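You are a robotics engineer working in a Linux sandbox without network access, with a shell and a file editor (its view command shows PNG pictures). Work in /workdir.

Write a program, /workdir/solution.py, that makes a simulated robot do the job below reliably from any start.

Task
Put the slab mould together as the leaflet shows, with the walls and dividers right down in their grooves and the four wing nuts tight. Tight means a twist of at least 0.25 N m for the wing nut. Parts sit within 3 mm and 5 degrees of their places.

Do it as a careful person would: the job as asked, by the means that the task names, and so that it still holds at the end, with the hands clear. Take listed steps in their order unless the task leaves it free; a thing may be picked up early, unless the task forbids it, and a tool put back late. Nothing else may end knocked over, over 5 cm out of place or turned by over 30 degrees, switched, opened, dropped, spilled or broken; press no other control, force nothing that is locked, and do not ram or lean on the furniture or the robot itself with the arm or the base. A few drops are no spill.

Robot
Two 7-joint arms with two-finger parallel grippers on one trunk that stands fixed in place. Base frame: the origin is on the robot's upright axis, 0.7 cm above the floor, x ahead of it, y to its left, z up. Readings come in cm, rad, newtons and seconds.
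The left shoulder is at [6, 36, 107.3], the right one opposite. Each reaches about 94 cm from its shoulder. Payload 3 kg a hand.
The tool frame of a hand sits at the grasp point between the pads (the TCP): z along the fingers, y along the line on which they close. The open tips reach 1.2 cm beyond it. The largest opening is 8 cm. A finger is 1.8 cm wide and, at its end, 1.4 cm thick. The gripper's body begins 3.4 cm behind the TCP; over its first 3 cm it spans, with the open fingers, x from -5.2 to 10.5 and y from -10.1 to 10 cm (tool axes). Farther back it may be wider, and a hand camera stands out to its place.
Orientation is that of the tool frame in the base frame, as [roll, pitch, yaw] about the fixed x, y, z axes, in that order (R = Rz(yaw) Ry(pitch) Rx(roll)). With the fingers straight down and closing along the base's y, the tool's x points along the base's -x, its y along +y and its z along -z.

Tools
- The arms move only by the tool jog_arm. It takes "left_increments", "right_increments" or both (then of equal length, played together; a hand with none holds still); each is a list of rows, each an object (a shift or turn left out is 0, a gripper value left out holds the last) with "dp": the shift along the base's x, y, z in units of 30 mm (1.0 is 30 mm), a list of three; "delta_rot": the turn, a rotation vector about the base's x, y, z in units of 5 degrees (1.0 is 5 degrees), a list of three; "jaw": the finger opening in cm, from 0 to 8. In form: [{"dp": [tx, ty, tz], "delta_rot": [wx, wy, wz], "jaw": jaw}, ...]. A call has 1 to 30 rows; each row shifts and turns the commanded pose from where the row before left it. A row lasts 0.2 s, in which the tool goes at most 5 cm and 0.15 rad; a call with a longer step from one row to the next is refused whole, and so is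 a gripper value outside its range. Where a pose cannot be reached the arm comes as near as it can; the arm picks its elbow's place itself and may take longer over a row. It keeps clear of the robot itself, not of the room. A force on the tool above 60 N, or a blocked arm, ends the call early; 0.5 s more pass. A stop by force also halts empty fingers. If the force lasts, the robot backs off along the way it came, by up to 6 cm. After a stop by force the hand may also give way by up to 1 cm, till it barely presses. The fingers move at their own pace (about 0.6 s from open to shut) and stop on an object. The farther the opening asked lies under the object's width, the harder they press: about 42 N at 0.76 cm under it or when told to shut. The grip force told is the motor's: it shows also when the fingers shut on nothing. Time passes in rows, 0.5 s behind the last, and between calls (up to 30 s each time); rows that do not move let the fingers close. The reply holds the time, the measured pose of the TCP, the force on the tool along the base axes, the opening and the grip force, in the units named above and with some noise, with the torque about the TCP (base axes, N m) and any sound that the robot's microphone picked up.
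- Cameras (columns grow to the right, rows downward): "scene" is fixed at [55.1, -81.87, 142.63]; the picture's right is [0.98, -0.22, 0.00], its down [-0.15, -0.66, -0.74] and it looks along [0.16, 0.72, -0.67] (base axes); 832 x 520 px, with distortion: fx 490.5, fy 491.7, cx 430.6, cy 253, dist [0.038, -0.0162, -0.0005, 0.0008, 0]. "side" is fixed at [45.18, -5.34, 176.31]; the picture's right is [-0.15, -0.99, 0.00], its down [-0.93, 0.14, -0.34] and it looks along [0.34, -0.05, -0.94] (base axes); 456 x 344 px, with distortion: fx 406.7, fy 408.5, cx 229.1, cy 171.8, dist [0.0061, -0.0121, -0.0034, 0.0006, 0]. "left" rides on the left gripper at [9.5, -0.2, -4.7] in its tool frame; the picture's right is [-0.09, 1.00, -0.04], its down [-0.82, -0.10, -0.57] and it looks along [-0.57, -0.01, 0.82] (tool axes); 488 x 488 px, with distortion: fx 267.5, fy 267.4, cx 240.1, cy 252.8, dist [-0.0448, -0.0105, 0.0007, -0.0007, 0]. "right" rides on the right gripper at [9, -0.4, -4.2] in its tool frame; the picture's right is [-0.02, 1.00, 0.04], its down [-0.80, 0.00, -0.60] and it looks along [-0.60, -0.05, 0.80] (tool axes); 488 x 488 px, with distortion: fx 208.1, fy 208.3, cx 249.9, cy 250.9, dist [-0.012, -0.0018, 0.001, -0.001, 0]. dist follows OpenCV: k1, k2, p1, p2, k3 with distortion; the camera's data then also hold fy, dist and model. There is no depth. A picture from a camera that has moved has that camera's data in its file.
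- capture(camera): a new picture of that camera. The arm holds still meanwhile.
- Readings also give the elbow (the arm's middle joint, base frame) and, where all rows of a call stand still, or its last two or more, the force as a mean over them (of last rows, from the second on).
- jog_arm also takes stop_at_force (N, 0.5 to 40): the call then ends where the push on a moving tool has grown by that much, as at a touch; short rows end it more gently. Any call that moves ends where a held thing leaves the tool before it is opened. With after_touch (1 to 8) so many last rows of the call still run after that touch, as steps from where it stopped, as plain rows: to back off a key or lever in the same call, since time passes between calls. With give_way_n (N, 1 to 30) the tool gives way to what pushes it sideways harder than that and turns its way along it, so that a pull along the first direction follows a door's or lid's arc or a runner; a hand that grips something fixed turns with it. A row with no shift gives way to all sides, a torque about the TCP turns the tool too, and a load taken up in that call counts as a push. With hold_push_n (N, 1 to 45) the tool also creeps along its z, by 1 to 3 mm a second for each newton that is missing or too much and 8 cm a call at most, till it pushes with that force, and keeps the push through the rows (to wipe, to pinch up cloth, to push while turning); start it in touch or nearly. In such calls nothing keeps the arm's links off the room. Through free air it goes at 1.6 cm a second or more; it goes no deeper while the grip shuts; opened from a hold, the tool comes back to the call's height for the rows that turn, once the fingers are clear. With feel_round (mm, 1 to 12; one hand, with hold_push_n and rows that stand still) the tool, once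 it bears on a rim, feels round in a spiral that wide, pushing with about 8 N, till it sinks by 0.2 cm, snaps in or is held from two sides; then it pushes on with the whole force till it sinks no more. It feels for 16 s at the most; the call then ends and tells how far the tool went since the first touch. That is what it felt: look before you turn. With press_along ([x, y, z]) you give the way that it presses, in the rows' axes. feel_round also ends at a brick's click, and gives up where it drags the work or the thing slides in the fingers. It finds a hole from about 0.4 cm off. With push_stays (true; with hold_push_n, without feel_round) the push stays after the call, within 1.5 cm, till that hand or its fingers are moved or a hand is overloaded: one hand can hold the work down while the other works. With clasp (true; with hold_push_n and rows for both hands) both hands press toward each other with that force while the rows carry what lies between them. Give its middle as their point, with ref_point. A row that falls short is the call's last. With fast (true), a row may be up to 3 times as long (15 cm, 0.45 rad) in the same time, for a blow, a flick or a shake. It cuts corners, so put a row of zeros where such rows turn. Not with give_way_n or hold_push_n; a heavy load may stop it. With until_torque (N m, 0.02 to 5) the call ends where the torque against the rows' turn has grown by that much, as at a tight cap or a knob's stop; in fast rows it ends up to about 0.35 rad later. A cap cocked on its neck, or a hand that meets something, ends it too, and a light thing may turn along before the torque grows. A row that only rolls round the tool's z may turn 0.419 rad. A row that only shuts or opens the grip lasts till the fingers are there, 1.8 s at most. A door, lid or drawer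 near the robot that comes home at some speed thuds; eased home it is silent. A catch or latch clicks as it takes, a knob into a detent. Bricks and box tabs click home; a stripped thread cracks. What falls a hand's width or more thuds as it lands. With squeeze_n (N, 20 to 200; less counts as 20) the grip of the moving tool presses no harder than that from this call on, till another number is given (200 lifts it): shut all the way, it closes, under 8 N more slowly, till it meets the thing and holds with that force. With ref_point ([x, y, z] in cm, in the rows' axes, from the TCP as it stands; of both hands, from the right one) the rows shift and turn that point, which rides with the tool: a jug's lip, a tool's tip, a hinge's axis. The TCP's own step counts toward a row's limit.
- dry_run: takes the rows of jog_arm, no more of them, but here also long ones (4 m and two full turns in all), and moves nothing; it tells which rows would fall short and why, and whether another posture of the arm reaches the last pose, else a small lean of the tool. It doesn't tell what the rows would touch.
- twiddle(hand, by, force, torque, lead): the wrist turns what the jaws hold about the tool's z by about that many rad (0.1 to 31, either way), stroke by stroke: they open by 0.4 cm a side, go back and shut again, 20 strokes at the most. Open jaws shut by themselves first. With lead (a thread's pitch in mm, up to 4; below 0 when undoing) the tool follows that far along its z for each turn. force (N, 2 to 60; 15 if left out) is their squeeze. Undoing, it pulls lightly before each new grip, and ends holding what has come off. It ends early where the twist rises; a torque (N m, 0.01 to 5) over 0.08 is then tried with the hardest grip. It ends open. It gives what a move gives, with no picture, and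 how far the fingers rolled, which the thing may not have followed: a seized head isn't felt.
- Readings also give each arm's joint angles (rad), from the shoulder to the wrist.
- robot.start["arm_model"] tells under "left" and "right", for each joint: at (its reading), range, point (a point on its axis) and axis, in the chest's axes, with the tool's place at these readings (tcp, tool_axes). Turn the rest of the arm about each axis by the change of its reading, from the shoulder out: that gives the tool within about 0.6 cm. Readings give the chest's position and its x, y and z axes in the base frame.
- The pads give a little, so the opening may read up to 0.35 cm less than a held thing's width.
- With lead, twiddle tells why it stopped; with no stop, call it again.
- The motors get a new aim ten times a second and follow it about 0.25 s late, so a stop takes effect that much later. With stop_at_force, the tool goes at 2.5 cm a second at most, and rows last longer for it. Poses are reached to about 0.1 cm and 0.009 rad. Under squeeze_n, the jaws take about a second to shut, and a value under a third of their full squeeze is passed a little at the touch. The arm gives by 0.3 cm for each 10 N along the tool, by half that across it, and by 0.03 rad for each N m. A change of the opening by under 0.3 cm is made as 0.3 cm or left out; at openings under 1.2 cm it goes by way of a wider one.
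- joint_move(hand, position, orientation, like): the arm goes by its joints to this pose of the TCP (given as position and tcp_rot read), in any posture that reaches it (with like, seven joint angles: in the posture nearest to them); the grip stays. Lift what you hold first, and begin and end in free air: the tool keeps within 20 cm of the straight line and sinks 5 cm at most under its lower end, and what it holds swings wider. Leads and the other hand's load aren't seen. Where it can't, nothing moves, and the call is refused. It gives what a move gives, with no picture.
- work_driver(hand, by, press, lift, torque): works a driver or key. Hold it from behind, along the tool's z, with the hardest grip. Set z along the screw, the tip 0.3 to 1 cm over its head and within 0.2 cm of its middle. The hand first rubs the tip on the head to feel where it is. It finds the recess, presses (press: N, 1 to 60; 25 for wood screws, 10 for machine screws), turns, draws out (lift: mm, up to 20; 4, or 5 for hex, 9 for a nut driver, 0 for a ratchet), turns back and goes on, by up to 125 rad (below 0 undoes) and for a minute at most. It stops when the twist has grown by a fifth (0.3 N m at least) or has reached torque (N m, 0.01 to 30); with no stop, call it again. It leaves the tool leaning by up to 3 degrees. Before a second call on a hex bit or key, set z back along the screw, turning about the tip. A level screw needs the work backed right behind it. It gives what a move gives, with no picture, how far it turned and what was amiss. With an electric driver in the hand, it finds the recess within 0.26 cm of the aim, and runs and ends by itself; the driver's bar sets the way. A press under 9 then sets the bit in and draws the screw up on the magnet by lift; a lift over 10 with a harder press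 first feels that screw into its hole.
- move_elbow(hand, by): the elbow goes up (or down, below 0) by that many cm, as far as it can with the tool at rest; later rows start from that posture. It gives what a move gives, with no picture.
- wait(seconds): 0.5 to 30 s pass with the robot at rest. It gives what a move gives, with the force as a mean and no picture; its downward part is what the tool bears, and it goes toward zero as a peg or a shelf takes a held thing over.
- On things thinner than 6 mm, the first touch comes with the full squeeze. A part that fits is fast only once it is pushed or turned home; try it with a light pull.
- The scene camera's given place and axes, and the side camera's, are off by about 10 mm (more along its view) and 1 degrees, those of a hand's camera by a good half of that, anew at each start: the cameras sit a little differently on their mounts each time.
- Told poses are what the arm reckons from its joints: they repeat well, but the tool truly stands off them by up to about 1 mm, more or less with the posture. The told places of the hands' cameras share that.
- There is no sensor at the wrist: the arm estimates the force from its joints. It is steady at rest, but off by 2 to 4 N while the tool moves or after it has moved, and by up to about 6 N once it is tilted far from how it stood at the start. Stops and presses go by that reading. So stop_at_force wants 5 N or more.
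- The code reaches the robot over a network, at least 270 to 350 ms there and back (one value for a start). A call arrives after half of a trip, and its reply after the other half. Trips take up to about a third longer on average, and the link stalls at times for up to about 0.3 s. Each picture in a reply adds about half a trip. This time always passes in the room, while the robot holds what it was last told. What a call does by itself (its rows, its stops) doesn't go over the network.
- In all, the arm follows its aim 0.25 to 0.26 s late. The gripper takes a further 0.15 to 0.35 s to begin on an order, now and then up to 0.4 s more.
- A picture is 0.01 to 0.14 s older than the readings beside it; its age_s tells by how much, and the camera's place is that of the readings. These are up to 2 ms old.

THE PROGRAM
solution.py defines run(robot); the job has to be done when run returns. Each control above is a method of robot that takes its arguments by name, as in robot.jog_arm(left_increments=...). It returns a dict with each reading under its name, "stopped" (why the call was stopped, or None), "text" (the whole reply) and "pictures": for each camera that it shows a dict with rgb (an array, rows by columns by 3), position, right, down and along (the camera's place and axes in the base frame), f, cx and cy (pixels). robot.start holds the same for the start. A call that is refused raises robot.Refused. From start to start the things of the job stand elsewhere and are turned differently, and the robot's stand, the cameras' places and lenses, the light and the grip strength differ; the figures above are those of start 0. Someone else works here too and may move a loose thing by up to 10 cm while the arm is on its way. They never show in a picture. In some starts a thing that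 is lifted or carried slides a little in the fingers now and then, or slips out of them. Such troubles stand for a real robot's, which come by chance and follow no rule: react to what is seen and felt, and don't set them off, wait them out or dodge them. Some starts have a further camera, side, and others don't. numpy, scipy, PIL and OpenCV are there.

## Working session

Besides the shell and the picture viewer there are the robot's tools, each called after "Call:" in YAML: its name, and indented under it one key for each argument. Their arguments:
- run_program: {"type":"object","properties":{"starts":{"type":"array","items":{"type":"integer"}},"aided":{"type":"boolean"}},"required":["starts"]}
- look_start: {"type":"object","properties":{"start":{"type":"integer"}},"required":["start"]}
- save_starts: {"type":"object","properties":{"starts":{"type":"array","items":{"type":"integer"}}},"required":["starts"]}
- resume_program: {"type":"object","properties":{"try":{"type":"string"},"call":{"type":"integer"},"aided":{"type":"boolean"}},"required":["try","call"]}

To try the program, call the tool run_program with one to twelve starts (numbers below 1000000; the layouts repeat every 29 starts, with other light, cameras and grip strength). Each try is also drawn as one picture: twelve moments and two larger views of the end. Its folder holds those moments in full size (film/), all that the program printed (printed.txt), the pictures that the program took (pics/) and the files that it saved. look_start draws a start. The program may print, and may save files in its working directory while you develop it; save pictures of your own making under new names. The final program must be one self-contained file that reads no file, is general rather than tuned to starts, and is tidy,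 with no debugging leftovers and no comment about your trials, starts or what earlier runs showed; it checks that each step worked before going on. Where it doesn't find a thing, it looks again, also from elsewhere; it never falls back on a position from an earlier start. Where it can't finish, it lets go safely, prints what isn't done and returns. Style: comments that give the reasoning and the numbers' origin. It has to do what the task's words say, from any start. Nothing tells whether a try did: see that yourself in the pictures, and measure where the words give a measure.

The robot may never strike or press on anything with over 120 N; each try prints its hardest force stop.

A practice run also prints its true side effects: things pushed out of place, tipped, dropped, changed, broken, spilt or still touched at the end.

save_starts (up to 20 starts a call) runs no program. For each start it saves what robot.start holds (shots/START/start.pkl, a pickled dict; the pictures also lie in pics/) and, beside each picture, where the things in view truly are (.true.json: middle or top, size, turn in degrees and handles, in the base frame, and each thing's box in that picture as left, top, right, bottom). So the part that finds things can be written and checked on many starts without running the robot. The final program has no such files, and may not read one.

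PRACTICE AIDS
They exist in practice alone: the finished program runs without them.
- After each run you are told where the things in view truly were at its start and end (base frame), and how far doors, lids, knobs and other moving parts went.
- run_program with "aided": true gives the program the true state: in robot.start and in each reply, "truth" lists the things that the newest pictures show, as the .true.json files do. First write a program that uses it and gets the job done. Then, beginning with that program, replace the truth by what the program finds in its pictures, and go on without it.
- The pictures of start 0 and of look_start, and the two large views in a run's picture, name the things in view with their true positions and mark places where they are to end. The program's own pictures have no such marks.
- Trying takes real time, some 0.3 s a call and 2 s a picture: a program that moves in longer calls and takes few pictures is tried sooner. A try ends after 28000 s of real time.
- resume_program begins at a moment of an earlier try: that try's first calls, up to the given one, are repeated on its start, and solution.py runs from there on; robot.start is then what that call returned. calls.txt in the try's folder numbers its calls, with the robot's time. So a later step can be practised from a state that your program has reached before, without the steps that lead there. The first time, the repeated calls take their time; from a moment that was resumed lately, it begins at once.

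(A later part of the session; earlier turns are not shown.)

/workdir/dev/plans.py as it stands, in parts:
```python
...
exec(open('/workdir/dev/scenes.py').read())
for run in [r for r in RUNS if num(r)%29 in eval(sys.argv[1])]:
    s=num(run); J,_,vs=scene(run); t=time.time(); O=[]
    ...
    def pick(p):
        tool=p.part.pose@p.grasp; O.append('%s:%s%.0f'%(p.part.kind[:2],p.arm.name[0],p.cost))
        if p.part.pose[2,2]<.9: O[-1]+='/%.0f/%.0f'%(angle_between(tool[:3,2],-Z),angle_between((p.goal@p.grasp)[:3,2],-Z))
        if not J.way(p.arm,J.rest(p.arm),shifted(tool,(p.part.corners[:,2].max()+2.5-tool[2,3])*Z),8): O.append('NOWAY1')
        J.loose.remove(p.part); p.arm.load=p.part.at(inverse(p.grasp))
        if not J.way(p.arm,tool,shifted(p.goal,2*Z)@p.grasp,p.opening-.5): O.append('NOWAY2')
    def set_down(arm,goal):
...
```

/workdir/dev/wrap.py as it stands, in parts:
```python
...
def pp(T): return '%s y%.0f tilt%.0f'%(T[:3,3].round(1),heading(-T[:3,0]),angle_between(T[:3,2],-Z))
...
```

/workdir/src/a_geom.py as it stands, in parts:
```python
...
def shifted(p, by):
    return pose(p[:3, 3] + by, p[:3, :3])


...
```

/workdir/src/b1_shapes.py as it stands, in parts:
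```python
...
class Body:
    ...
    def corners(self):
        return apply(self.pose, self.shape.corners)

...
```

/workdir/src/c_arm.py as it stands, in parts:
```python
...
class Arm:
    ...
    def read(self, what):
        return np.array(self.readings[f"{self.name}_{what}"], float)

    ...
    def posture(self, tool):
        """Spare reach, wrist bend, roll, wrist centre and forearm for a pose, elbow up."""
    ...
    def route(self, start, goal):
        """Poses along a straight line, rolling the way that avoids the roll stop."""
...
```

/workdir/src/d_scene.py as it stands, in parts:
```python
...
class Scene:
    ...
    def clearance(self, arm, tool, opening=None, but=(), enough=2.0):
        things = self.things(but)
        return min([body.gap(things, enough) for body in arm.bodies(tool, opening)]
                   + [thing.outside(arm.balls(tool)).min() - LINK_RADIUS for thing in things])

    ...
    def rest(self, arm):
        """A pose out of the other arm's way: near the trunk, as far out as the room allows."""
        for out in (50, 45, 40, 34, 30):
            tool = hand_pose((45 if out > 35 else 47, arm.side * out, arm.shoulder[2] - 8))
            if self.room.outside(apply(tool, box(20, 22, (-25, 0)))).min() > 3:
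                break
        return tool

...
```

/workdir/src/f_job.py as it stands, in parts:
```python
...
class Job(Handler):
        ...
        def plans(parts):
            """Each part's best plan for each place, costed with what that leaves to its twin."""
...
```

```bash
cd /workdir && cat src/b3_search.py
```

```text
# --------------------------------------------------------------------------
# Finding things
# --------------------------------------------------------------------------

BOARD = 0.78   # the boards on which the parts are laid out raise them by this much
TOPPLED = 115   # on its side a nut barely balances on its hub; a touch tips it this far, onto its wings
ARM_ERROR = (0.02, 0.02, 0.02, 0.05, 0.05, 0.05)   # of a told pose, between nearby postures
CAMERA_ERROR = (0.05, 0.05, 0.05, 0.12, 0.12, 0.12)   # with what calibration leaves of the mount's
MATERIALS = {"long wall": "pale wood", "short wall": "pale wood", "white divider": "white",
             "blue divider": "blue", "clamp bar": "dark wood", "wing nut": "brass"}


class Grid:
    """A level raster onto which pictures are laid. Only what lies at the raster's
    height falls on the same cells in every picture."""

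    def __init__(self, middle, half, cell):
        self.cell = cell
        self.axes = [np.arange(m - h, m + h, cell) for m, h in zip(middle, np.broadcast_to(half, 2))]

    def points(self, height):
        return np.stack(np.broadcast_arrays(self.axes[0][:, None], self.axes[1], height), -1)

    def layers(self, views, material, height, bodies=(), steep=0.5):
        """Each view's likeness on the raster; NaN where it is hidden or seen too flat."""
        points = self.points(height)
        skip = max(1, round(0.75 / self.cell))
        sparse = points[skip // 2::skip, skip // 2::skip]
        layers = [np.full(points.shape[:2], np.nan, np.float32)]
        for view in views:
            seen = unit(view.pose[:3, 3] - sparse)[..., 2] > steep
            seen[seen] = view.sees(sparse[seen], bodies, 0.3)
            seen = np.pad(seen, (0, 1)).repeat(skip, 0).repeat(skip, 1)[:len(points), :points.shape[1]]
            if seen.any():
                window = ndimage.find_objects(seen.astype(int))[0]
                layer = layers[0].copy()
                layer[window] = sample(view.likeness(material), view.project(points[window]))
                layers.append(np.where(seen, layer, np.nan))
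        return np.array(layers)

    def agreed(self, layers, share, least=2):
        """The value that all but this share of the views reach; 0 where too few look."""
        count = np.isfinite(layers).sum(0)
        rank = np.rint(share * (count - 1)).astype(int).clip(0)
        return np.where(count >= least, np.take_along_axis(np.sort(layers, axis=0), rank[None], 0)[0], 0)

    def rectangles(self, image, length, width, flank, step=2):
        """Places where a rectangle stands out from all four flanks, best first,
        as (merit, x, y, yaw)."""
        rows, columns = np.nonzero(image > 0.2)
        if len(rows) * self.cell ** 2 < 0.3 * length * width:
            return []
        middle = np.array([rows.min() + rows.max(), columns.min() + columns.max()]) / 2
        half = int(np.hypot(np.ptp(rows), np.ptp(columns)) / 2 + 4 / self.cell)
        long, wide, band = (2 * int(size / self.cell / 2) + 1 for size in (length, 0.9 * width, flank))
        found = []
        for yaw in range(0, 180, step):
            spin = turn(yaw * Z)[:2, :2]
            to_image = np.c_[spin, middle - spin @ (half, half)]
            turned = cv2.warpAffine(np.float32(image), to_image[::-1], (2 * half, 2 * half),
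                                    flags=cv2.WARP_INVERSE_MAP | cv2.INTER_LINEAR)
            merit = cv2.blur(turned, (long, wide))
            for axis, size, kernel, weight in ((0, width, (long, band), 0.6), (1, length, (band, wide), 0.4)):
                outer, away = cv2.blur(turned, kernel), round((size + flank) / 2 / self.cell) + 1
                merit -= weight * np.maximum(np.roll(outer, away, axis), np.roll(outer, -away, axis))
            for row, column in np.argwhere((merit > 0.12) & (merit == cv2.dilate(merit, np.ones((wide + 4, long))))):
                at = to_image @ (column, row, 1) * self.cell + (self.axes[0][0], self.axes[1][0])
                found.append((float(merit[row, column]), *at, yaw))
        best = []
        for place in sorted(found, reverse=True):
            if len(best) < 5 and all(np.hypot(place[1] - b[1], place[2] - b[2]) > 1.2 for b in best):
                best.append(place)
        return best

    def lookup(self, image, points):
        index = [np.rint((points[..., k] - axis[0]) / self.cell).astype(int).clip(0, len(axis) - 1)
                 for k, axis in enumerate(self.axes)]
        return image[tuple(index)]


def colour_share(body, views, others, unseen=0.0):
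    """How well the body's upper faces show its material, in the worst stretch of its length."""
    upward = (body.shape.normals @ body.pose[2, :3]).max(1) > 0.6
    inset = (body.shape.points - 0.15 * body.shape.normals.sum(1))[upward]
    points = apply(body.pose, inset) + 0.1 * Z
    stretches = int(body.shape.size[0] / 4) + 1
    stretch = ((inset[:, 0] / body.shape.size[0] + 0.5) * stretches).astype(int)
    hits, counts = np.zeros((2, stretches))
    for view in views:
        seen = view.sees(points, [b for b in others if b is not body], 0) & (unit(view.pose[:3, 3] - points)[:, 2] > 0.4)
        if seen.any():
            likeness = sample(view.likeness(MATERIALS[body.kind]), view.project(points[seen])[None])[0]
            hits += np.bincount(stretch[seen], likeness > 0.25, stretches)
            counts += np.bincount(stretch[seen], minlength=stretches)
    return (hits / counts.clip(1))[counts > 6].min() if (counts > 6).mean() > 0.4 else unseen


def find_floor(views, heights):
    """The base's white floor, roughly: a bright rectangle in a frame of red wood."""
    grid, found = Grid((75, 0), (35, 55), 0.75), []
    for height in heights:
        image = grid.agreed(grid.layers(views, "floor", height, steep=0.35), 0.5, least=1)
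        found += [(*place, height) for place in grid.rectangles(image, 20.7, 14.8, 2.5, step=5)[:1]]
    merit, x, y, yaw, height = max(found, default=(0,) * 5)
    return pose((x, y, height), turn(yaw * Z)) if merit > 0.7 else None


def find_mould(mould, views, others):
    """The mould's rough pose after it was moved: where its rim and walls fall on wood
    and a band around it does not."""
    grid = Grid(mould.centre[:2], 35, 0.5)
    wood = grid.agreed(grid.layers(views, "dark wood", mould.centre[2], others, steep=0.25) - 0.5, 0.3, least=1)
    spots = Grid((0, 0), (17, 14), 0.7).points(0).reshape(-1, 3)
    beyond = (abs(spots[:, :2]) - mould.shape.high[:2]).max(1)
    spots, weights = spots[abs(beyond) < 2], -np.sign(beyond[abs(beyond) < 2])
    shifts = Grid((0, 0), 13, 0.5).points(0).reshape(-1, 3)
    found = []
    for spin in range(-30, 31, 3):
        turned = nudged(mould.pose, (0, 0, 0, 0, 0, spin))
        merits = grid.lookup(wood, apply(turned, spots) + shifts[:, None]) @ weights
        found.append((merits.max(), shifted(turned, shifts[merits.argmax()])))
    return max(found, key=lambda f: f[0])[1]


def calibrate(views, rough):
    """Fit one camera's mount, and the floor's place and size, to the floor's outline.

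    The mounts sit up to 1.5 cm and 1 degree off their told places, far more than
    the grooves forgive. The base lies flat, so its tilt is not left free.
    """
    floor = Body("floor", Shape(SOLIDS["floor"], 0.98, above=-0.05), rough)
    free, mount = {floor: (2, 2, 2, 0, 0, 5, 0.04)}, (0.5, 0.5, 0.8, 0.5, 0.5, 0.5)
    refine(free, views, [], mount, reaches=(40, 25, 15, 8, 5), dark=1.0)
    refine(free, views, [], mount, ARM_ERROR, reaches=(3, 2, 2))
    if edge_share(floor, views, []) < 0.85:
        raise Trouble("the pictures of the base do not agree")
    patch = apply(floor.pose, Grid((0, 0), (8, 5), 1.0).points(0).reshape(-1, 3))
    views[0].arm.white = np.median(np.concatenate(
        [sample(view.light, view.project(patch)[None])[0][view.sees(patch)] for view in views]), axis=0)
    for view in views:
        view.materials.clear()
    return floor


def resting(body, shift=0.3, spin=2.0):
    """The spread for a fit in which a body may shift, but turn about the upright only."""
    return (shift, shift, shift, *spin * abs(body.pose[2, :3]))


def look_alikes(body):
    """The poses with the same outline: grooves on the other face, slots the other way up."""
    flips = {"long wall": Z, "short wall": Z, "white divider": X, "blue divider": X}
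    return [body] + ([body.at(body.pose @ pose(rotation=turn(180 * flips[body.kind])))] if body.kind in flips else [])


def cut_darkness(body, views, others):
    """How much darker the pictures are in the body's grooves or slots than beside them."""
    at, beside = {"long wall": (11.25, 1.3), "short wall": (2.617, 0.9),
                  "white divider": (3.617, 0.9), "blue divider": (2.617, 0.9)}[body.kind]
    if "wall" in body.kind:
        spots = [(0.62, z) for z in (-1, 0.5, 2)] + [(0.36, z) for z in (-2.82, 2.82)] * 3
    else:
        way = 1 if body.kind == "white divider" else -1
        spots = [(y, way * z) for y in (-0.22, 0.22) for z in (0.5, 1.2, 1.9)] + [(0, way * 2.47)] * 3
    spots = np.array([(x, y, z) for x in (-at, at) for y, z in spots])
    points = apply(body.pose, (spots[:, None] + np.outer((0, -beside, beside), X)) * body.shape.scale)
    ratios = []
    for view in views:
        seen = view.sees(points.reshape(-1, 3), [body, *others], 0).reshape(-1, 3).all(1)
        if seen.any():
            colours = np.log(sample(view.light, view.project(points[seen])) + 0.01)
            # A slot goes right through and may show something brighter behind it.
            steps = colours[:, 1:] - colours[:, :1]
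            ratios += list((steps.mean(2) if "wall" in body.kind else abs(steps).max(2)).min(1))
    return sum(ratios) / (len(ratios) + 3)


def prism(kind, outline, low, high, spacing=2.0):
    """An upright body over the convex hull of an outline."""
    outline = np.asarray(outline, float)
    corners = [(*corner, z) for corner in outline[ConvexHull(outline).vertices] for z in (low, high)]
    return Body(kind, Shape([corners], spacing=spacing), pose())


class Bench:
    """The table: its height and outline, the room's wall, the leaflet and the boards."""

    def __init__(self, views, base):
        self.height = base.corners[:, 2].min()
        self.middle = np.array([*base.centre[:2], self.height])
        self.grid = Grid((80, 0), (40, 85), 0.5)
        cells, bare = self.grid.points(self.height), self.shows("table", views, 0.8) > 0.5
        labels, _ = ndimage.label(ndimage.binary_opening(bare, iterations=3))
        top = cells[(labels > 0) & (np.bincount(labels.ravel())[labels] > 400)][:, :2]
        if not len(top):
            raise Trouble("the table is not in view")
        self.outline = ConvexHull(top).equations
        # Its axes are those along which most of the top lies right at the front and left edges.
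        def along_edges(axes):
            reach = top @ axes[:2, :2] * (-1, 1)
            return (reach > reach.max(0) - 1.5).sum()

        self.axes = max((turn(yaw * Z) for yaw in np.arange(-15, 15.1, 0.5)), key=along_edges)
        # The table stands in a corner: a wall of the room rises at its left end.
        left = (top @ self.axes[:2, 1]).max()
        self.room = Body("room", Shape([box(400, (left - 1, left + 50), 400)], spacing=500), pose(rotation=self.axes))
        # Supports are modelled a little low, so that what rests on them is clear of them.
        corners = cv2.boxPoints(cv2.minAreaRect(np.float32(top)))
        self.fixtures = [self.room, prism("table", corners, self.height - 3, self.height - 0.4, 500)]
        # The leaflet is the one broad white thing behind the base; it stands about 30 high.
        depth, aside, _ = np.moveaxis((cells - base.centre) @ self.axes, 2, 0)
        behind = (depth > ((base.corners - base.centre) @ self.axes[:, 0]).max()) & (abs(aside) < 30)
        behind &= ~bare & (self.inside(cells) > 0)
        paper = ndimage.binary_dilation(behind & (self.shows("white", views, 0.5) > 0.3), iterations=10, mask=behind)
        labels, count = ndimage.label(ndimage.binary_opening(paper, iterations=3))
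        if count:
            foot = cells[labels == np.bincount(labels[labels > 0]).argmax()][:, :2]
            self.fixtures.append(prism("leaflet", foot, self.height, self.height + 30))

    def shows(self, material, views, share):
        return self.grid.agreed(self.grid.layers(views, material, self.height, steep=0.3), share, least=1)

    def inside(self, points):
        """How far points lie within the table's outline."""
        return -(points[..., :2] @ self.outline[:, :2].T + self.outline[:, 2]).max(-1)

    def boards(self, views, mould):
        """The broad things besides mould and leaflet that cover the table."""
        cells = self.grid.points(self.height + 0.5)
        covered = self.grid.agreed(1 - self.grid.layers(views, "table", self.height + BOARD), 0.2) > 0.5
        covered &= self.inside(cells) > 0
        for body in self.fixtures + [mould]:
            covered[covered] = body.outside(cells[covered]) > 0.7
        labels, count = ndimage.label(ndimage.binary_opening(covered, np.ones((9, 9))))
        outlines = [np.float32(cells[labels == k + 1][:, :2]) for k in range(count)]
        return [prism("board", cv2.boxPoints(cv2.minAreaRect(outline)), self.height - 1, self.height + BOARD - 0.4, 0.5)
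                for outline in outlines if len(outline) > 800]


def unexplained(grid, views, material, support, height, others, bench):
    """Where nearly all views show the material at this height over a support,
    within the table and where no known thing stands."""
    layers = grid.layers(views, material, support + height - 0.1, others, steep=0.6)
    if material in ("white", "blue"):   # a divider's top is under two cells wide: allow a cell's error
        layers = layers * 0 + ndimage.maximum_filter(np.nan_to_num(layers), (1, 3, 3))
    image = grid.agreed(layers, 0.15)
    feet = grid.points(support + 0.2)[image > 0.05]
    image[image > 0.05] *= np.all([bench.inside(feet) > 0] + [b.outside(feet) > 0.1 for b in others], axis=0)
    return image


def find_slab(thing, views, others, bench, grid, supports, rolls=(0,)):
    """The best place for a wall, divider or bar that is not among `others`, or None.

    Its upper face is searched at the height it would have on each support, standing
    (roll 0) or lying (roll 90); the edges then confirm and refine what was found.
    """
    places = []
    for support, roll in itertools.product(supports, rolls):
        length, width, height = abs(turn(roll * X) @ thing.shape.size)
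        image = unexplained(grid, views, MATERIALS[thing.kind], support, height, others, bench)
        places += [(merit, pose((x, y, support + height / 2), turn(yaw * Z) @ turn(roll * X)))
                   for merit, x, y, yaw in grid.rectangles(image, length, width, 0.7)]
    best, best_merit = None, 0.0
    for merit, place in sorted(places, key=lambda p: -p[0])[:10]:
        if merit * 0.9 > best_merit:
            body = thing.at(place)
            hunt(body, views, others, (1.0, *resting(body, 0.25, 1.0)[1:]))
            refine({body: resting(body)}, views, others, reaches=(3, 2, 2))
            edges, colour = edge_share(body, views, others), colour_share(body, views, others)
            if edges * colour > 0.35 and colour > 0.5 and merit * edges * colour > best_merit and body.gap(others) > -0.15:
                best, best_merit = body, merit * edges * colour
    if best and best.kind != "clamp bar":
        best = max(look_alikes(best), key=lambda b: cut_darkness(b, views, others))
        refine({best: resting(best)}, views, others, reaches=(2, 2))
    return best


def find_nut(thing, views, others, bench, grid, supports):
    """The most distinct nut that is not among `others`, or None."""
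    spots = []
    for support in supports:
        image = ndimage.gaussian_filter(unexplained(grid, views, "brass", support, 0.9, others, bench), 0.6 / grid.cell)
        peaks = (image > 0.15) & (image == ndimage.maximum_filter(image, round(3 / grid.cell)))
        spots += zip(image[peaks], grid.points(support + 0.8)[peaks])
    for _, spot in sorted(spots, key=lambda s: -s[0])[:6]:
        nut, merit = fit_nut(thing, spot, views, others)
        if merit > 0.5 and all(b.outside(apply(nut.pose, [-0.6 * Z])) > 0.3 for b in others):
            return nut
    return None


def fit_nut(thing, spot, views, others):
    """The nut near a spot, and how well it fits. Glints make edges on brass unreliable, so
    the pose is the one that stays within the brass of all views and fills it all round."""
    around = spot + np.array(box(2.0, 2.0, (0, 0.8)))
    compass = np.array(rod(0, 0, 2, (0,)))[:, :2]
    outlines = []
    for view in views:
        if unit(view.pose[:3, 3] - spot)[2] > 0.4 and view.sees(around, others).all():
            brass, middle = view.likeness("brass") > 0.5, view.project(spot)
            per_cm = np.linalg.norm(view.project(spot + view.pose[:3, 0]) - middle)
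            depth = ndimage.distance_transform_edt(brass) - ndimage.distance_transform_edt(~brass) + 0.5 - brass
            labels, pixels = ndimage.label(brass)[0][brass], np.argwhere(brass)[:, ::-1]
            distances = np.linalg.norm(pixels - middle, axis=1) / per_cm
            blob = np.isin(labels, labels[distances < 1.2])
            # A patch that runs into other brass or wood tells nothing of the nut's extent.
            extent = (pixels[blob] @ compass.T).max(0) if blob.any() and distances[blob].max() < 3 else -np.inf
            outlines.append((per_cm, view, np.float32(ndimage.gaussian_filter(depth, 0.7) / per_cm), extent))
    if len(outlines) < 2:
        return thing, -1.0
    outlines = sorted(outlines, key=lambda o: -o[0])[:6]

    def rotations(states):
        """A state is x, y, z, yaw, the tip about the wings' line and the roll about the bore."""
        return Rotation.from_euler("ZXZ", states[:, 3:], degrees=True).as_matrix()

    def merits(states):
        points = np.einsum("sij,pj->spi", rotations(states), thing.shape.corners) + states[:, None, :3]
        misfit = 0
        for per_cm, view, depth, extent in outlines:
            pixels = view.project(points)
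            for weight, lack in ((1, 0.15 - sample(depth, pixels)), (0.5, (extent - (pixels @ compass.T).max(1)) / per_cm)):
                misfit += weight * np.log1p((lack.clip(0) / 0.2) ** 2).mean(1)
        return 1 - misfit / len(outlines)

    random, results = np.random.default_rng(0), []
    for tip, roll in ((0, 0), (90, 12), (TOPPLED, 4)):
        states = np.array([(*spot, yaw, tip, 0) for yaw in range(0, 360, 10)])
        for width in (1, 0.6, 0.4, 0.25, 0.15, 0.1, 0.05):
            jumps = random.normal(size=(600, 6)) * (0.3, 0.3, 0.4, 15, 0, roll) * width
            states = np.vstack([states, states[random.integers(len(states), size=600)] + jumps])
            states = states[np.argsort(-merits(states))[:15]]
        results.append((merits(states[:1])[0], pose(states[0, :3], rotations(states[:1])[0])))
    merit, place = max(results, key=lambda r: r[0])
    return thing.at(place), merit
```

```bash
cd /workdir && export OMP_NUM_THREADS=1 && python3 - <<'EOF'
s=open('dev/plans.py').read()
s=s.replace("O.append('NOWAY1')","O.append('NOWAY1'); dbg(J,p.arm,J.rest(p.arm),shifted(tool,(p.part.corners[:,2].max()+2.5-tool[2,3])*Z),8)").replace("O.append('NOWAY2')","O.append('NOWAY2'); dbg(J,p.arm,tool,shifted(p.goal,2*Z)@p.grasp,p.opening-.5)")
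s=s.replace("for run in [","""def dbg(J,arm,start,goal,op):
    print(pp(start),pp(goal))
    for h in (0,4,8,12,16):
        height=max(start[2,3],goal[2,3])+h
        up, over = (shifted(p, max(0, height - p[2, 3]) * Z) for p in (start, goal))
        A=[up]+arm.route(up,over); P=np.array([arm.posture(p)[:3] for p in A]); C=[J.clearance(arm,p,op) for p in A]
        print(h,P.min(0),P.max(0),np.round(C[0],2),np.round(min(C),2),np.round(C[-1],2),np.argmin(C),len(C))
for run in [""",1)
open('dev/plans_dbg.py','w').write(s)
EOF
(TOPPLE=1 timeout 500 python3 dev/plans_dbg.py '(3,8)' nuts & TOPPLE=1 timeout 500 python3 dev/plans_dbg.py '(14,15,16)' nuts; wait)
```

```text
[59.  32.3 76.4] y-162 tilt10 [68.4 47.7 78.4] y180 tilt56
0 [  20.585    5.633 -174.802] [28.317 30.82  38.257] 1.53 0.1 2.0 38 50
4 [  21.768    7.14  -172.678] [29.346 35.245 41.861] 2.0 2.0 2.0 0 50
8 [  22.629    8.799 -170.842] [30.081 40.106 45.981] 2.0 2.0 2.0 0 50
12 [  23.227   10.544 -169.258] [30.515 45.305 50.82 ] 2.0 2.0 2.0 0 50
16 [  23.699   12.301 -167.885] [30.643 50.745 56.922] 2.0 2.0 2.0 0 50
[67.  25.8 77.1] y-179 tilt10 [68.6 47.7 78.9] y180 tilt61
0 [  17.954    3.184 -182.221] [23.284 43.175 32.713] 1.53 -0.56 2.0 41 53
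4 [  19.14     4.516 -181.094] [24.598 46.878 36.121] 2.0 1.89 2.0 42 53
8 [  19.319    6.052 -180.01 ] [25.688 50.938 40.044] 2.0 2.0 2.0 0 53
12 [  19.195    7.804 -178.977] [26.552 55.305 44.488] 2.0 2.0 2.0 0 53
16 [  18.769    9.687 -177.999] [27.155 59.93  49.57 ] 2.0 2.0 2.0 0 53
[69.5 22.9 76.3] y-111 tilt10 [64.  48.2 78.4] y150 tilt56
0 [ 11.769   2.785 -98.323] [24.686 63.294 24.668] 1.24 0.51 1.57 33 43
4 [ 12.102   5.922 -98.425] [25.875 66.681 29.002] 1.52 1.52 1.8 0 43
8 [ 12.167   9.008 -98.531] [26.916 70.43  34.11 ] 2.0 1.8 1.8 42 43
12 [ 11.966  12.058 -98.641] [27.934 74.505 40.136] 2.0 1.8 1.8 42 43
16 [ 11.5    14.918 -98.754] [28.722 78.878 47.271] 2.0 1.8 1.8 42 43
14 pull(c0.5 b-1.1) wi:l2 wi:l24/10/56 NOWAY2 >35(16,1) wi:l2 wi:l19/10/61 NOWAY2 >30(16,1) wi:l2 wi:l19/10/56 NOWAY2 >35(12,1) wi:l22 >0(8,9) wi:r2 17s
[59.  18.9 75.1] y180 tilt55 [60.8 37.8 77.2] y-90 tilt25
0 [  20.759   -7.059 -222.314] [ 27.462  46.466 105.752] 2.0 0.77 2.0 10 20
4 [  21.654   -9.963 -200.552] [ 29.292  49.771 124.151] 2.0 2.0 2.0 19 20
8 [  22.452  -12.217 -207.111] [ 30.949  53.491 114.687] 2.0 2.0 2.0 19 20
12 [  22.712  -15.638 -208.191] [ 32.44   57.575 112.62 ] 2.0 2.0 2.0 19 20
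16 [  22.621  -19.051 -200.039] [ 33.729  61.96  124.312] 2.0 2.0 2.0 19 20
3 pull(c0.6 b-1.0) wi:l2 wi:l2 wi:l2/0/0 >90(4,1) wi:l4/10/55 >25(9,1) wi:l2 wi:l20/55/25 NOWAY2 >35(5,1) wi:l22 >0(3,9) wi:r2 29s
[62.5 51.3 75.6] y180 tilt26 [61.3 51.3 77.7] y180 tilt54
0 [  12.082   -6.184 -190.736] [26.615 78.24  19.109] 1.43 0.37 1.4 47 57
4 [  12.432   -4.986 -191.048] [28.049 81.614 22.053] 2.0 2.0 2.0 0 57
8 [  12.514   -3.712 -191.384] [29.309 85.348 24.729] 2.0 2.0 2.0 0 57
12 [  12.328   -2.306 -191.743] [30.344 89.406 26.163] 2.0 2.0 2.0 0 57
16 [  11.876   -1.011 -192.125] [31.162 93.757 30.207] 2.0 2.0 2.0 0 57
15 pull(c0.6 b-1.3) wi:l2 wi:l2 wi:l4/10/10 >90(11,1) wi:l2 >0(15,1) wi:l2 wi:l15/26/54 NOWAY2 >35(11,1) wi:l22 >0(10,10) wi:r2 13s
[59.1 31.  76. ] y-114 tilt10 [60.  52.9 78.6] y180 tilt61
0 [  22.412   -5.019 -142.353] [30.784 38.441 30.124] 2.0 0.02 2.0 32 44
4 [  24.486   -2.106 -119.277] [32.234 35.928 34.127] 2.0 2.0 2.0 0 44
8 [  26.579    1.535 -114.555] [33.403 33.362 38.823] 2.0 2.0 2.0 0 44
12 [  28.644    5.584 -113.697] [34.3   36.158 44.279] 2.0 2.0 2.0 0 44
16 [  30.16     9.637 -113.009] [34.866 41.911 50.61 ] 2.0 2.0 2.0 0 44
8 pull(c0.3 b-1.6) wi:l2 wi:l4 wi:l2/0/0 >90(4,1) wi:l19/10/61 NOWAY2 >30(11,1) wi:l2 wi:l15/31/49 >35(5,1) wi:l2 16s
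[60.1 14.7 75.3] y-92 tilt10 [65.7 33.6 77.9] y180 tilt61
0 [  16.371  -16.93  -201.756] [ 26.983  28.665 127.647] 2.0 0.46 2.0 31 41
4 [  17.513  -17.645 -220.809] [28.562 29.154 99.353] 2.0 2.0 2.0 0 41
8 [  18.398  -18.66  -218.773] [ 29.933  33.726 100.113] 2.0 2.0 2.0 0 41
12 [  18.963  -20.096 -167.128] [ 31.173  38.634 127.864] 2.0 2.0 2.0 0 41
16 [  19.232  -21.764 -173.241] [ 32.198  43.802 111.414] 2.0 2.0 2.0 0 41
[47.  34.  99.3] y-0 tilt0 [61.7 33.6 77.3] y180 tilt55
0 [ 25.813 -16.562 -97.488] [40.316 59.526 16.606] 2.0 2.0 2.0 0 31
4 [  25.254  -15.927 -111.237] [39.567 66.367  2.792] 2.0 2.0 2.0 0 31
8 [  24.411  -16.085 -124.475] [38.558 72.934  2.792] 2.0 2.0 2.0 0 31
12 [  27.185  -12.021 -137.248] [37.299 79.23   2.792] 2.0 2.0 2.0 0 31
16 [  28.756   -1.559 -149.739] [35.816 85.292  2.792] 2.0 2.0 2.0 0 31
[61.7 33.6 74.7] y180 tilt55 [62.8 34.1 76.9] y-150 tilt25
0 [  15.009  -14.854 -188.092] [ 27.433  70.61  115.294] 1.39 1.39 1.52 0 15
4 [  15.463  -12.861 -204.787] [28.739 74.044 63.031] 2.0 2.0 2.0 0 15
8 [  15.637  -16.229 -185.626] [ 30.732  77.831 119.169] 2.0 2.0 2.0 0 15
12 [  15.53   -14.159 -196.078] [32.02  81.93  70.919] 2.0 2.0 2.0 0 15
16 [  15.141  -18.535 -155.095] [33.351 86.301 55.219] 2.0 2.0 2.0 0 52
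16 pull(c0.5 b-1.5) wi:l2 wi:l4 wi:l19/10/61 NOWAY2 >30(10,1) wi:l2 wi:l6/0/0 >90(6,1) wi:l20/55/25 NOWAY1 NOWAY2 >35(6,1) wi:l22 >0(5,9) wi:r2 32s
```

```bash
cd /workdir && ls runs | tr '\n' ' '; echo; grep -h "SEATED" runs/01[3-9]*/log.txt | sed 's/  */ /g' | awk '{$1="";print}' | sort | cut -c1-100 | head -90
```

```text
003_start0 004_start0 005_start0 006_start0 007_start0 008_start0 009_start0 010_start0 010_start1 010_start10 010_start12 010_start13 010_start14 010_start16 010_start25 010_start3 010_start4 010_start6 010_start7 011_start16 012_start1 012_start14 012_start16 012_start6 013_start1 013_start16 014_start1 014_start11 014_start15 014_start16 014_start2 014_start5 014_start8 014_start9 015_start1 016_start1 017_start9 018_start1 019_start1 020_start34 020_start46 020_start47 020_start48 020_start49 020_start50 020_start51 020_start52 020_start53 020_start55 020_start56 020_start57 021_start1 022_start29 022_start33 022_start36 022_start40 022_start43 022_start75 022_start77 023_start22 023_start24 
 SEATED blue divider [ 0. -0.05 -0.04] [0. 0.75 0.06]
 SEATED blue divider [ 0.01 -0.01 0.03] [0. 1.44 0.01]
 SEATED blue divider [ 0.01 -0.02 0.14] [ 0. 0.22 -0.03]
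 SEATED blue divider [ 0.01 0.03 -0.05] [-0. -0.23 -0.03]
 SEATED blue divider [ 0.02 -0.02 -0.01] [ 0. -1.28 -0.04]
 SEATED blue divider [ 0.04 -0.02 0.04] [ 0. -0.03 -0.06]
 SEATED blue divider [ 0.04 -0.11 -0.03] [-0. -0.36 0.09]
 SEATED blue divider [-0. 0.03 0.1 ] [-0. -0.04 0.03]
 SEATED blue divider [-0.03 0. 0.07] [ 0. -0.26 0.14]
 SEATED blue divider [-0.05 -0.1 0.01] [-0. -0.3 0.01]
 SEATED blue divider [0. 0.01 0.05] [ 0. -0.03 0.05]
 SEATED clamp bar [ 0.05 -0.05 0.04] [-0. 0.07 0.06]
 SEATED clamp bar [ 0.05 0.01 -0.01] [-0. -0.02 -0.04]
 SEATED clamp bar [ 0.08 -0.04 -0. ] [ 0. 0.38 -0.18]
 SEATED clamp bar [ 0.13 -0.11 -0.06] [-0. 0.28 0.08]
 SEATED clamp bar [ 0.23 0.01 -0.06] [-0. -0.1 0.01]
 SEATED clamp bar [-0.01 0.03 0.02] [-0. 0.07 -0.08]
 SEATED clamp bar [-0.02 0.01 0.02] [-0. -0.1 -0.04]
 SEATED clamp bar [-0.04 -0.06 -0.05] [-0. 0.03 -0.04]
 SEATED clamp bar [-0.07 0.08 -0.02] [-0. 0.01 0.06]
 SEATED clamp bar [0.01 0.06 0.08] [ 0. -0.23 0.01]
 SEATED long wall [ 0. 0.02 -0.07] [-0. 0.13 0.01]
 SEATED long wall [ 0.02 0. -0.06] [ 0. 0.15 -0.07]
 SEATED long wall [ 0.02 0.04 -0.05] [-0. -0.1 0.02]
 SEATED long wall [ 0.02 0.07 -0.03] [-0. -0.13 -0.01]
 SEATED long wall [ 0.02 0.07 -0.04] [ 0. -0.19 -0.02]
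 SEATED long wall [ 0.04 0.03 -0.03] [0. 0.2 0.16]
 SEATED long wall [ 0.05 -0. -0.04] [-0. 0.09 -0.04]
 SEATED long wall [-0.01 -0.01 -0.05] [ 0. -0.06 -0.04]
 SEATED long wall [-0.01 0.02 0.03] [ 0. -0.19 -0.13]
 SEATED long wall [-0.02 0.02 -0.04] [-0.59 -0.04 0.03]
 SEATED long wall [-0.03 0.03 -0.07] [ 0. -0.09 -0.06]
 SEATED long wall [-0.04 -0.01 -0.06] [ 0. 0.15 -0.04]
 SEATED long wall [-0.04 0.05 -0.05] [-0.01 0.04 -0.14]
 SEATED long wall [-0.05 0.01 -0.02] [-0. 0.04 0.01]
 SEATED long wall [0.02 0.01 0.02] [-0. -0.26 -0.02]
 SEATED long wall [0.02 0.04 0.04] [-0. -0.25 0.05]
 SEATED short wall [ 0.01 -0.02 0.01] [-0. 0.39 0. ]
 SEATED short wall [ 0.05 0.06 -0.04] [ 0. -0.23 0.09]
 SEATED short wall [ 0.09 0.01 -0.04] [ 0. -0.02 -0.02]
 SEATED short wall [ 0.12 -0.05 -0.04] [ 0. 0.02 -0.11]
 SEATED short wall [-0. 0.02 -0.01] [-0. 0.26 0.09]
 SEATED short wall [-0.02 0.02 -0.03] [0. 0.11 0. ]
 SEATED short wall [-0.02 0.03 0.01] [0. 0.27 0.11]
 SEATED short wall [-0.05 0.09 0. ] [-0. 0. -0.18]
 SEATED short wall [-0.06 -0.04 0.02] [ 0. 0.69 -0.04]
 SEATED short wall [-0.07 -0.04 -0.02] [ 1.33 0.66 -0.17]
 SEATED short wall [-0.08 -0.01 -0.04] [ 0. 0.36 -0.09]
 SEATED short wall [-0.08 0.08 0.03] [ 0. 0.62 -0.04]
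 SEATED short wall [-0.1 0.04 -0. ] [2.4 0.09 0.12]
 SEATED short wall [-0.15 0.16 -0.02] [-0. 0.72 0.19]
 SEATED white divider [ 0.01 -0.05 0.05] [-0. -0.1 0.17]
 SEATED white divider [ 0.01 -0.12 0.04] [-0. -0.14 0.08]
 SEATED white divider [ 0.03 -0.02 -0.02] [ 0. -0.24 -0.05]
 SEATED white divider [ 0.05 -0. -0.01] [-0. -0.39 0.07]
 SEATED white divider [ 0.05 -0. 0.02] [ 0. -0.13 -0.08]
 SEATED white divider [ 0.05 -0.06 0.02] [ 0. -0.02 -0.11]
 SEATED white divider [ 0.1 -0.04 0.02] [-0. -0.46 0.07]
 SEATED white divider [-0. 0. 0.04] [-0. 0.4 0.08]
 SEATED white divider [-0.03 -0.02 0.09] [0. 0.04 0.03]
 SEATED white divider [-0.05 -0.01 0.06] [-0. -0.02 -0.27]
 SEATED white divider [-0.08 -0.01 0.06] [-0. 0.03 0.13]
 SEATED white divider [-0.15 -0.01 0.1 ] [ 0. -0.07 0.13]
 SEATED white divider [0. 0.03 0.18] [-0. 0.75 -0.08]
```

```bash
cd /workdir && cat src/b2_view.py
```

```text
# --------------------------------------------------------------------------
# Pictures, and fitting shapes to their edges
# --------------------------------------------------------------------------

class View:
    """One picture of a hand camera, with the camera's pose and the hands in it."""

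    def __init__(self, picture, arm, hands):
        self.arm, self.hands = arm, hands
        # Blur mixes light linearly, so edges are only unbiased with the gamma undone.
        self.light = (picture["rgb"].astype(np.float32) / 255) ** 2.2
        u, _, vt = np.linalg.svd(np.column_stack([picture["right"], picture["down"], picture["along"]]))
        self.told = pose(picture["position"], u @ vt)
        self.trim = np.zeros(6)   # the arm's own error in this posture
        self.focal = np.array([picture["f"], picture.get("fy", picture["f"])])
        self.middle = np.array([picture["cx"], picture["cy"]])
        self.distortion = picture.get("dist", np.zeros(5))
        self.materials = {}

    @property
    def pose(self):
        return nudged(self.told, self.arm.mount + self.trim)

    def project(self, points):
        local = apply(inverse(self.pose), points)
        x, y = (np.clip(local[..., k] / np.maximum(local[..., 2], 1e-3), -1.5, 1.5) for k in (0, 1))
        k1, k2, p1, p2, k3 = self.distortion
        r = np.minimum(x * x + y * y, 2.5)
        radial = 1 + r * (k1 + r * (k2 + r * k3))
        pixels = np.stack([x * radial + 2 * p1 * x * y + p2 * (r + 2 * x * x),
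                           y * radial + 2 * p2 * x * y + p1 * (r + 2 * y * y)], -1) * self.focal + self.middle
        return np.where((r < 2.2)[..., None], pixels, -1000.0)

    def framed(self, pixels):
        return ((pixels > 3) & (pixels < np.array(self.light.shape[1::-1]) - 4)).all(-1)

    def sees(self, points, bodies=(), margin=0.1):
        """Which points are in the picture, and behind neither a hand nor a body."""
        eye = self.pose[:3, 3]
        seen = self.framed(self.project(points))
        for body in self.hands + list(bodies):
            if seen.any():
                seen[seen] = ~body.hides(eye, points[seen], 0.25 if body.kind == "hand" else margin)
        return seen

    def likeness(self, material):
        """A picture of how much each pixel looks like the material, from 0 to 1.

        Colours are log ratios against the base's white floor. Wood and brass have
        red over blue by 0.3 or more, the grey boards by -0.1, blue plastic by -0.6
        or less; the table has green over red by 0.2. Light comes from above, so
        weighing by brightness sets top faces off from side faces.
        """
        if material not in self.materials:
            red, green, blue = np.moveaxis(np.log(self.light / self.arm.white + 0.01) / 2.2, 2, 0)
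            bright = np.exp(np.maximum(red, blue)).clip(0, 1.2)
            warm, cold = ramp(red - blue, 0.05, 0.3), ramp(blue - red, 0.3, 0.55)
            tint = np.maximum(abs(red - green), abs(red - blue))
            slope = ndimage.gaussian_gradient_magnitude(green, 1.5) + ndimage.gaussian_gradient_magnitude(tint, 1.5)
            self.materials[material] = np.float32({
                "plain": ramp(slope, 0.05, 0.03) * (1 - warm) * (1 - cold),
                "pale wood": warm * bright, "dark wood": warm, "blue": cold * bright,
                "white": ramp(tint, 0.2, 0.1) * ramp(bright, 0.45, 1.1),
                "brass": warm * ramp(2 * green - red - blue, -0.02, 0.12),
                "table": ramp(green - red, 0.07, 0.13) * ramp(green - blue, -0.09, -0.04),
                "floor": ramp(np.exp(blue), 0.3, 0.75) - ramp(red - green, 0.1, 0.25)}[material])
        return self.materials[material]

    def edges(self, body, others):
        """The body's visible edge points: their pixels, the edge's normal in the
        picture, and the pixels along that normal per cm that the point moves."""
        shape, eye = body.shape, self.pose[:3, 3]
        facing = np.einsum("nkc,nc->nk", shape.normals, apply(inverse(body.pose), eye) - shape.points) > 0
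        shown = np.flatnonzero(facing.any(1) & (shape.sharp | ~facing.all(1)))
        lifted = apply(body.pose, shape.points[shown] + 0.02 * shape.normals[shown].sum(1))
        shown = shown[self.sees(lifted, [b for b in others if b is not body]) & ~body.hides(eye, lifted, 0)]
        points = apply(body.pose, shape.points[shown])
        pixels = self.project(points)
        slopes = (self.project(points[:, None] + 0.01 * np.eye(3)) - pixels[:, None]) / 0.01
        along = np.einsum("nc,ncp->np", shape.tangents[shown] @ body.pose[:3, :3].T, slopes)
        across = unit(along[:, ::-1] * (1, -1))
        # An edge that points at the camera has no length in the picture.
        keep = np.linalg.norm(along, axis=1) > 0.25 * np.linalg.norm(slopes, axis=(1, 2))
        return points[keep], pixels[keep], across[keep], np.einsum("ncp,np->nc", slopes, across)[keep]

    def contrast(self, pixels, across, reach, dark=0.02):
        """Relative change of colour per pixel, in half-pixel steps across each edge.
        Edges between colours dimmer than `dark` count for little."""
        steps = np.arange(-2 * reach - 2, 2 * reach + 3) / 2
        line = pixels[:, None] + steps[:, None] * across[:, None]
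        colours = sum(sample(self.light, line + k * across[:, None, ::-1] * (1, -1)) for k in (-1, 0, 1)) / 3
        level = ndimage.uniform_filter1d(colours.mean(2), 25, axis=1, mode="reflect") + dark
        change = ndimage.gaussian_filter1d(colours, 1.2, axis=1, order=1, mode="nearest")
        # Wood grain and shadows change brightness only, so a change of hue counts double.
        brightening = unit(colours) * (change * unit(colours)).sum(2, keepdims=True)
        return (np.linalg.norm(2 * change - brightening, axis=2) / level)[:, 2:-2]

    def offsets(self, pixels, across, reach, dark=0.02):
        """Pixels from each predicted edge to the likeliest real one, and a weight."""
        contrast = self.contrast(pixels, across, reach, dark)
        before, here, after = contrast[:, :-2], contrast[:, 1:-1], contrast[:, 2:]
        steps = np.arange(1 - 2 * reach, 2 * reach) / 2
        merit = np.where((here >= before) & (here > after), here * np.exp(-(steps / reach) ** 2), 0)
        best = (np.arange(len(pixels)), merit.argmax(1))
        peak = (before - after)[best] / np.minimum((before - 2 * here + after)[best], -1e-6) / 4
        return steps[best[1]] + peak.clip(-0.25, 0.25), edginess(merit[best])


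def sample(image, pixels):
    pixels = pixels.astype(np.float32)
    return cv2.remap(image, pixels[..., 0], pixels[..., 1], cv2.INTER_LINEAR, borderMode=cv2.BORDER_REPLICATE)


def ramp(values, zero, one):
    return np.clip((values - zero) / (one - zero), 0, 1)


def edginess(contrast):
    """0 for grain and noise (under about 0.1 a pixel), toward 1 for a clear edge."""
    return contrast ** 2 / (contrast ** 2 + 0.2 ** 2)


def leverage(frame, points, gradients):
    """Pixels that edge points move per cm and per degree of a frame's own motion."""
    pulls = gradients @ frame[:3, :3]
    return np.hstack([pulls, np.radians(np.cross(apply(inverse(frame), points), pulls))])


def hunt(body, views, others, spread):
    """Coarse search: try random steps of the given spread, keep what lies best on edges."""
    spread, random = np.array(spread, float), np.random.default_rng(0)
    for share in (1.0, 0.3):
        levers, profiles, reach = [], [], 40
        for view in views:
            points, pixels, across, gradients = view.edges(body, others)
            if len(points):
                levers.append(leverage(body.pose, points, gradients))
                profiles.append(edginess(view.contrast(pixels, across, reach)))
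        if not levers:
            return
        levers, profiles = np.concatenate(levers), np.concatenate(profiles)
        steps = np.zeros((1, 6))
        for width, blur in ((1.0, 3.0), (0.4, 2.0), (0.15, 1.0), (0.06, 0.5)):
            smooth = ndimage.gaussian_filter1d(profiles, blur, axis=1)
            smooth[:, [0, -1]] = 0
            # Changing only some axes at a time keeps what is already right.
            jumps = random.normal(size=(1200, 6)) * spread * share * width * (random.random((1200, 6)) < 0.6)
            steps = np.vstack([steps, steps[random.integers(len(steps), size=1200)] + jumps])
            columns = np.rint(2 * (steps @ levers.T + reach)).astype(int).clip(0, 4 * reach)
            merit = smooth[np.arange(len(levers)), columns].mean(1)
            steps = steps[np.argsort(-merit)[:20]]
        body.pose = nudged(body.pose, steps[0])


def refine(spreads, views, others, mount=None, trim=None, reaches=(4, 3, 2, 2), dark=0.02):
    """Least-squares fit of edges. `spreads` gives each free body the doubt about its
    pose (6 numbers, a 7th for its scale); `mount` and `trim` free the cameras too."""
    spreads = dict(spreads)
    bodies = list(spreads)
    if mount is not None:
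        spreads.update({view.arm: mount for view in views})
    if trim is not None:
        spreads.update({view: trim for view in views})
    ends = np.cumsum([len(spread) for spread in spreads.values()])
    columns = {key: slice(end - len(spreads[key]), end) for key, end in zip(spreads, ends)}
    doubt = np.concatenate(list(spreads.values()))
    moved = np.zeros(len(doubt))
    for reach in reaches:
        blocks = []
        for view, body in itertools.product(views, bodies):
            points, pixels, across, gradients = view.edges(body, list(others) + bodies)
            if len(points):
                rows = np.zeros((len(points), len(doubt)))
                growth = ((points - body.centre) * gradients).sum(1)
                rows[:, columns[body]] = np.c_[leverage(body.pose, points, gradients), growth][:, :len(spreads[body])]
                for key in (view, view.arm):
                    if key in columns:
                        rows[:, columns[key]] = -leverage(view.pose, points, gradients)
                blocks.append((rows * doubt, *view.offsets(pixels, across, reach, dark)))
        if not blocks:
            return
        rows, offsets, strength = map(np.concatenate, zip(*blocks))
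        step = np.zeros(len(doubt))
        for _ in range(6):
            # Neighbouring points share their errors, so each counts as good to 1 px only.
            weight = strength / (1 + ((offsets - rows @ step) / (reach / 5)) ** 2)
            step = np.linalg.solve((rows.T * weight) @ rows + np.eye(len(doubt)), (rows.T * weight) @ offsets - moved)
        moved += step
        for key, span in columns.items():
            change = (step * doubt)[span]
            if isinstance(key, Body):
                key.pose = nudged(key.pose, change)
                if len(change) > 6:
                    key.shape.resize(1 + change[6])
            elif isinstance(key, View):
                key.trim += change
            else:
                key.mount += change


def edge_share(body, views, others):
    """The share of the body's visible edges that the pictures confirm."""
    found = []
    for view in views:
        _, pixels, across, _ = view.edges(body, others)
        if len(pixels):
            offsets, strength = view.offsets(pixels, across, 3)
            found += list((abs(offsets) < 1.0) & (strength > 0.2))
    return sum(found) / (len(found) + 5)
```

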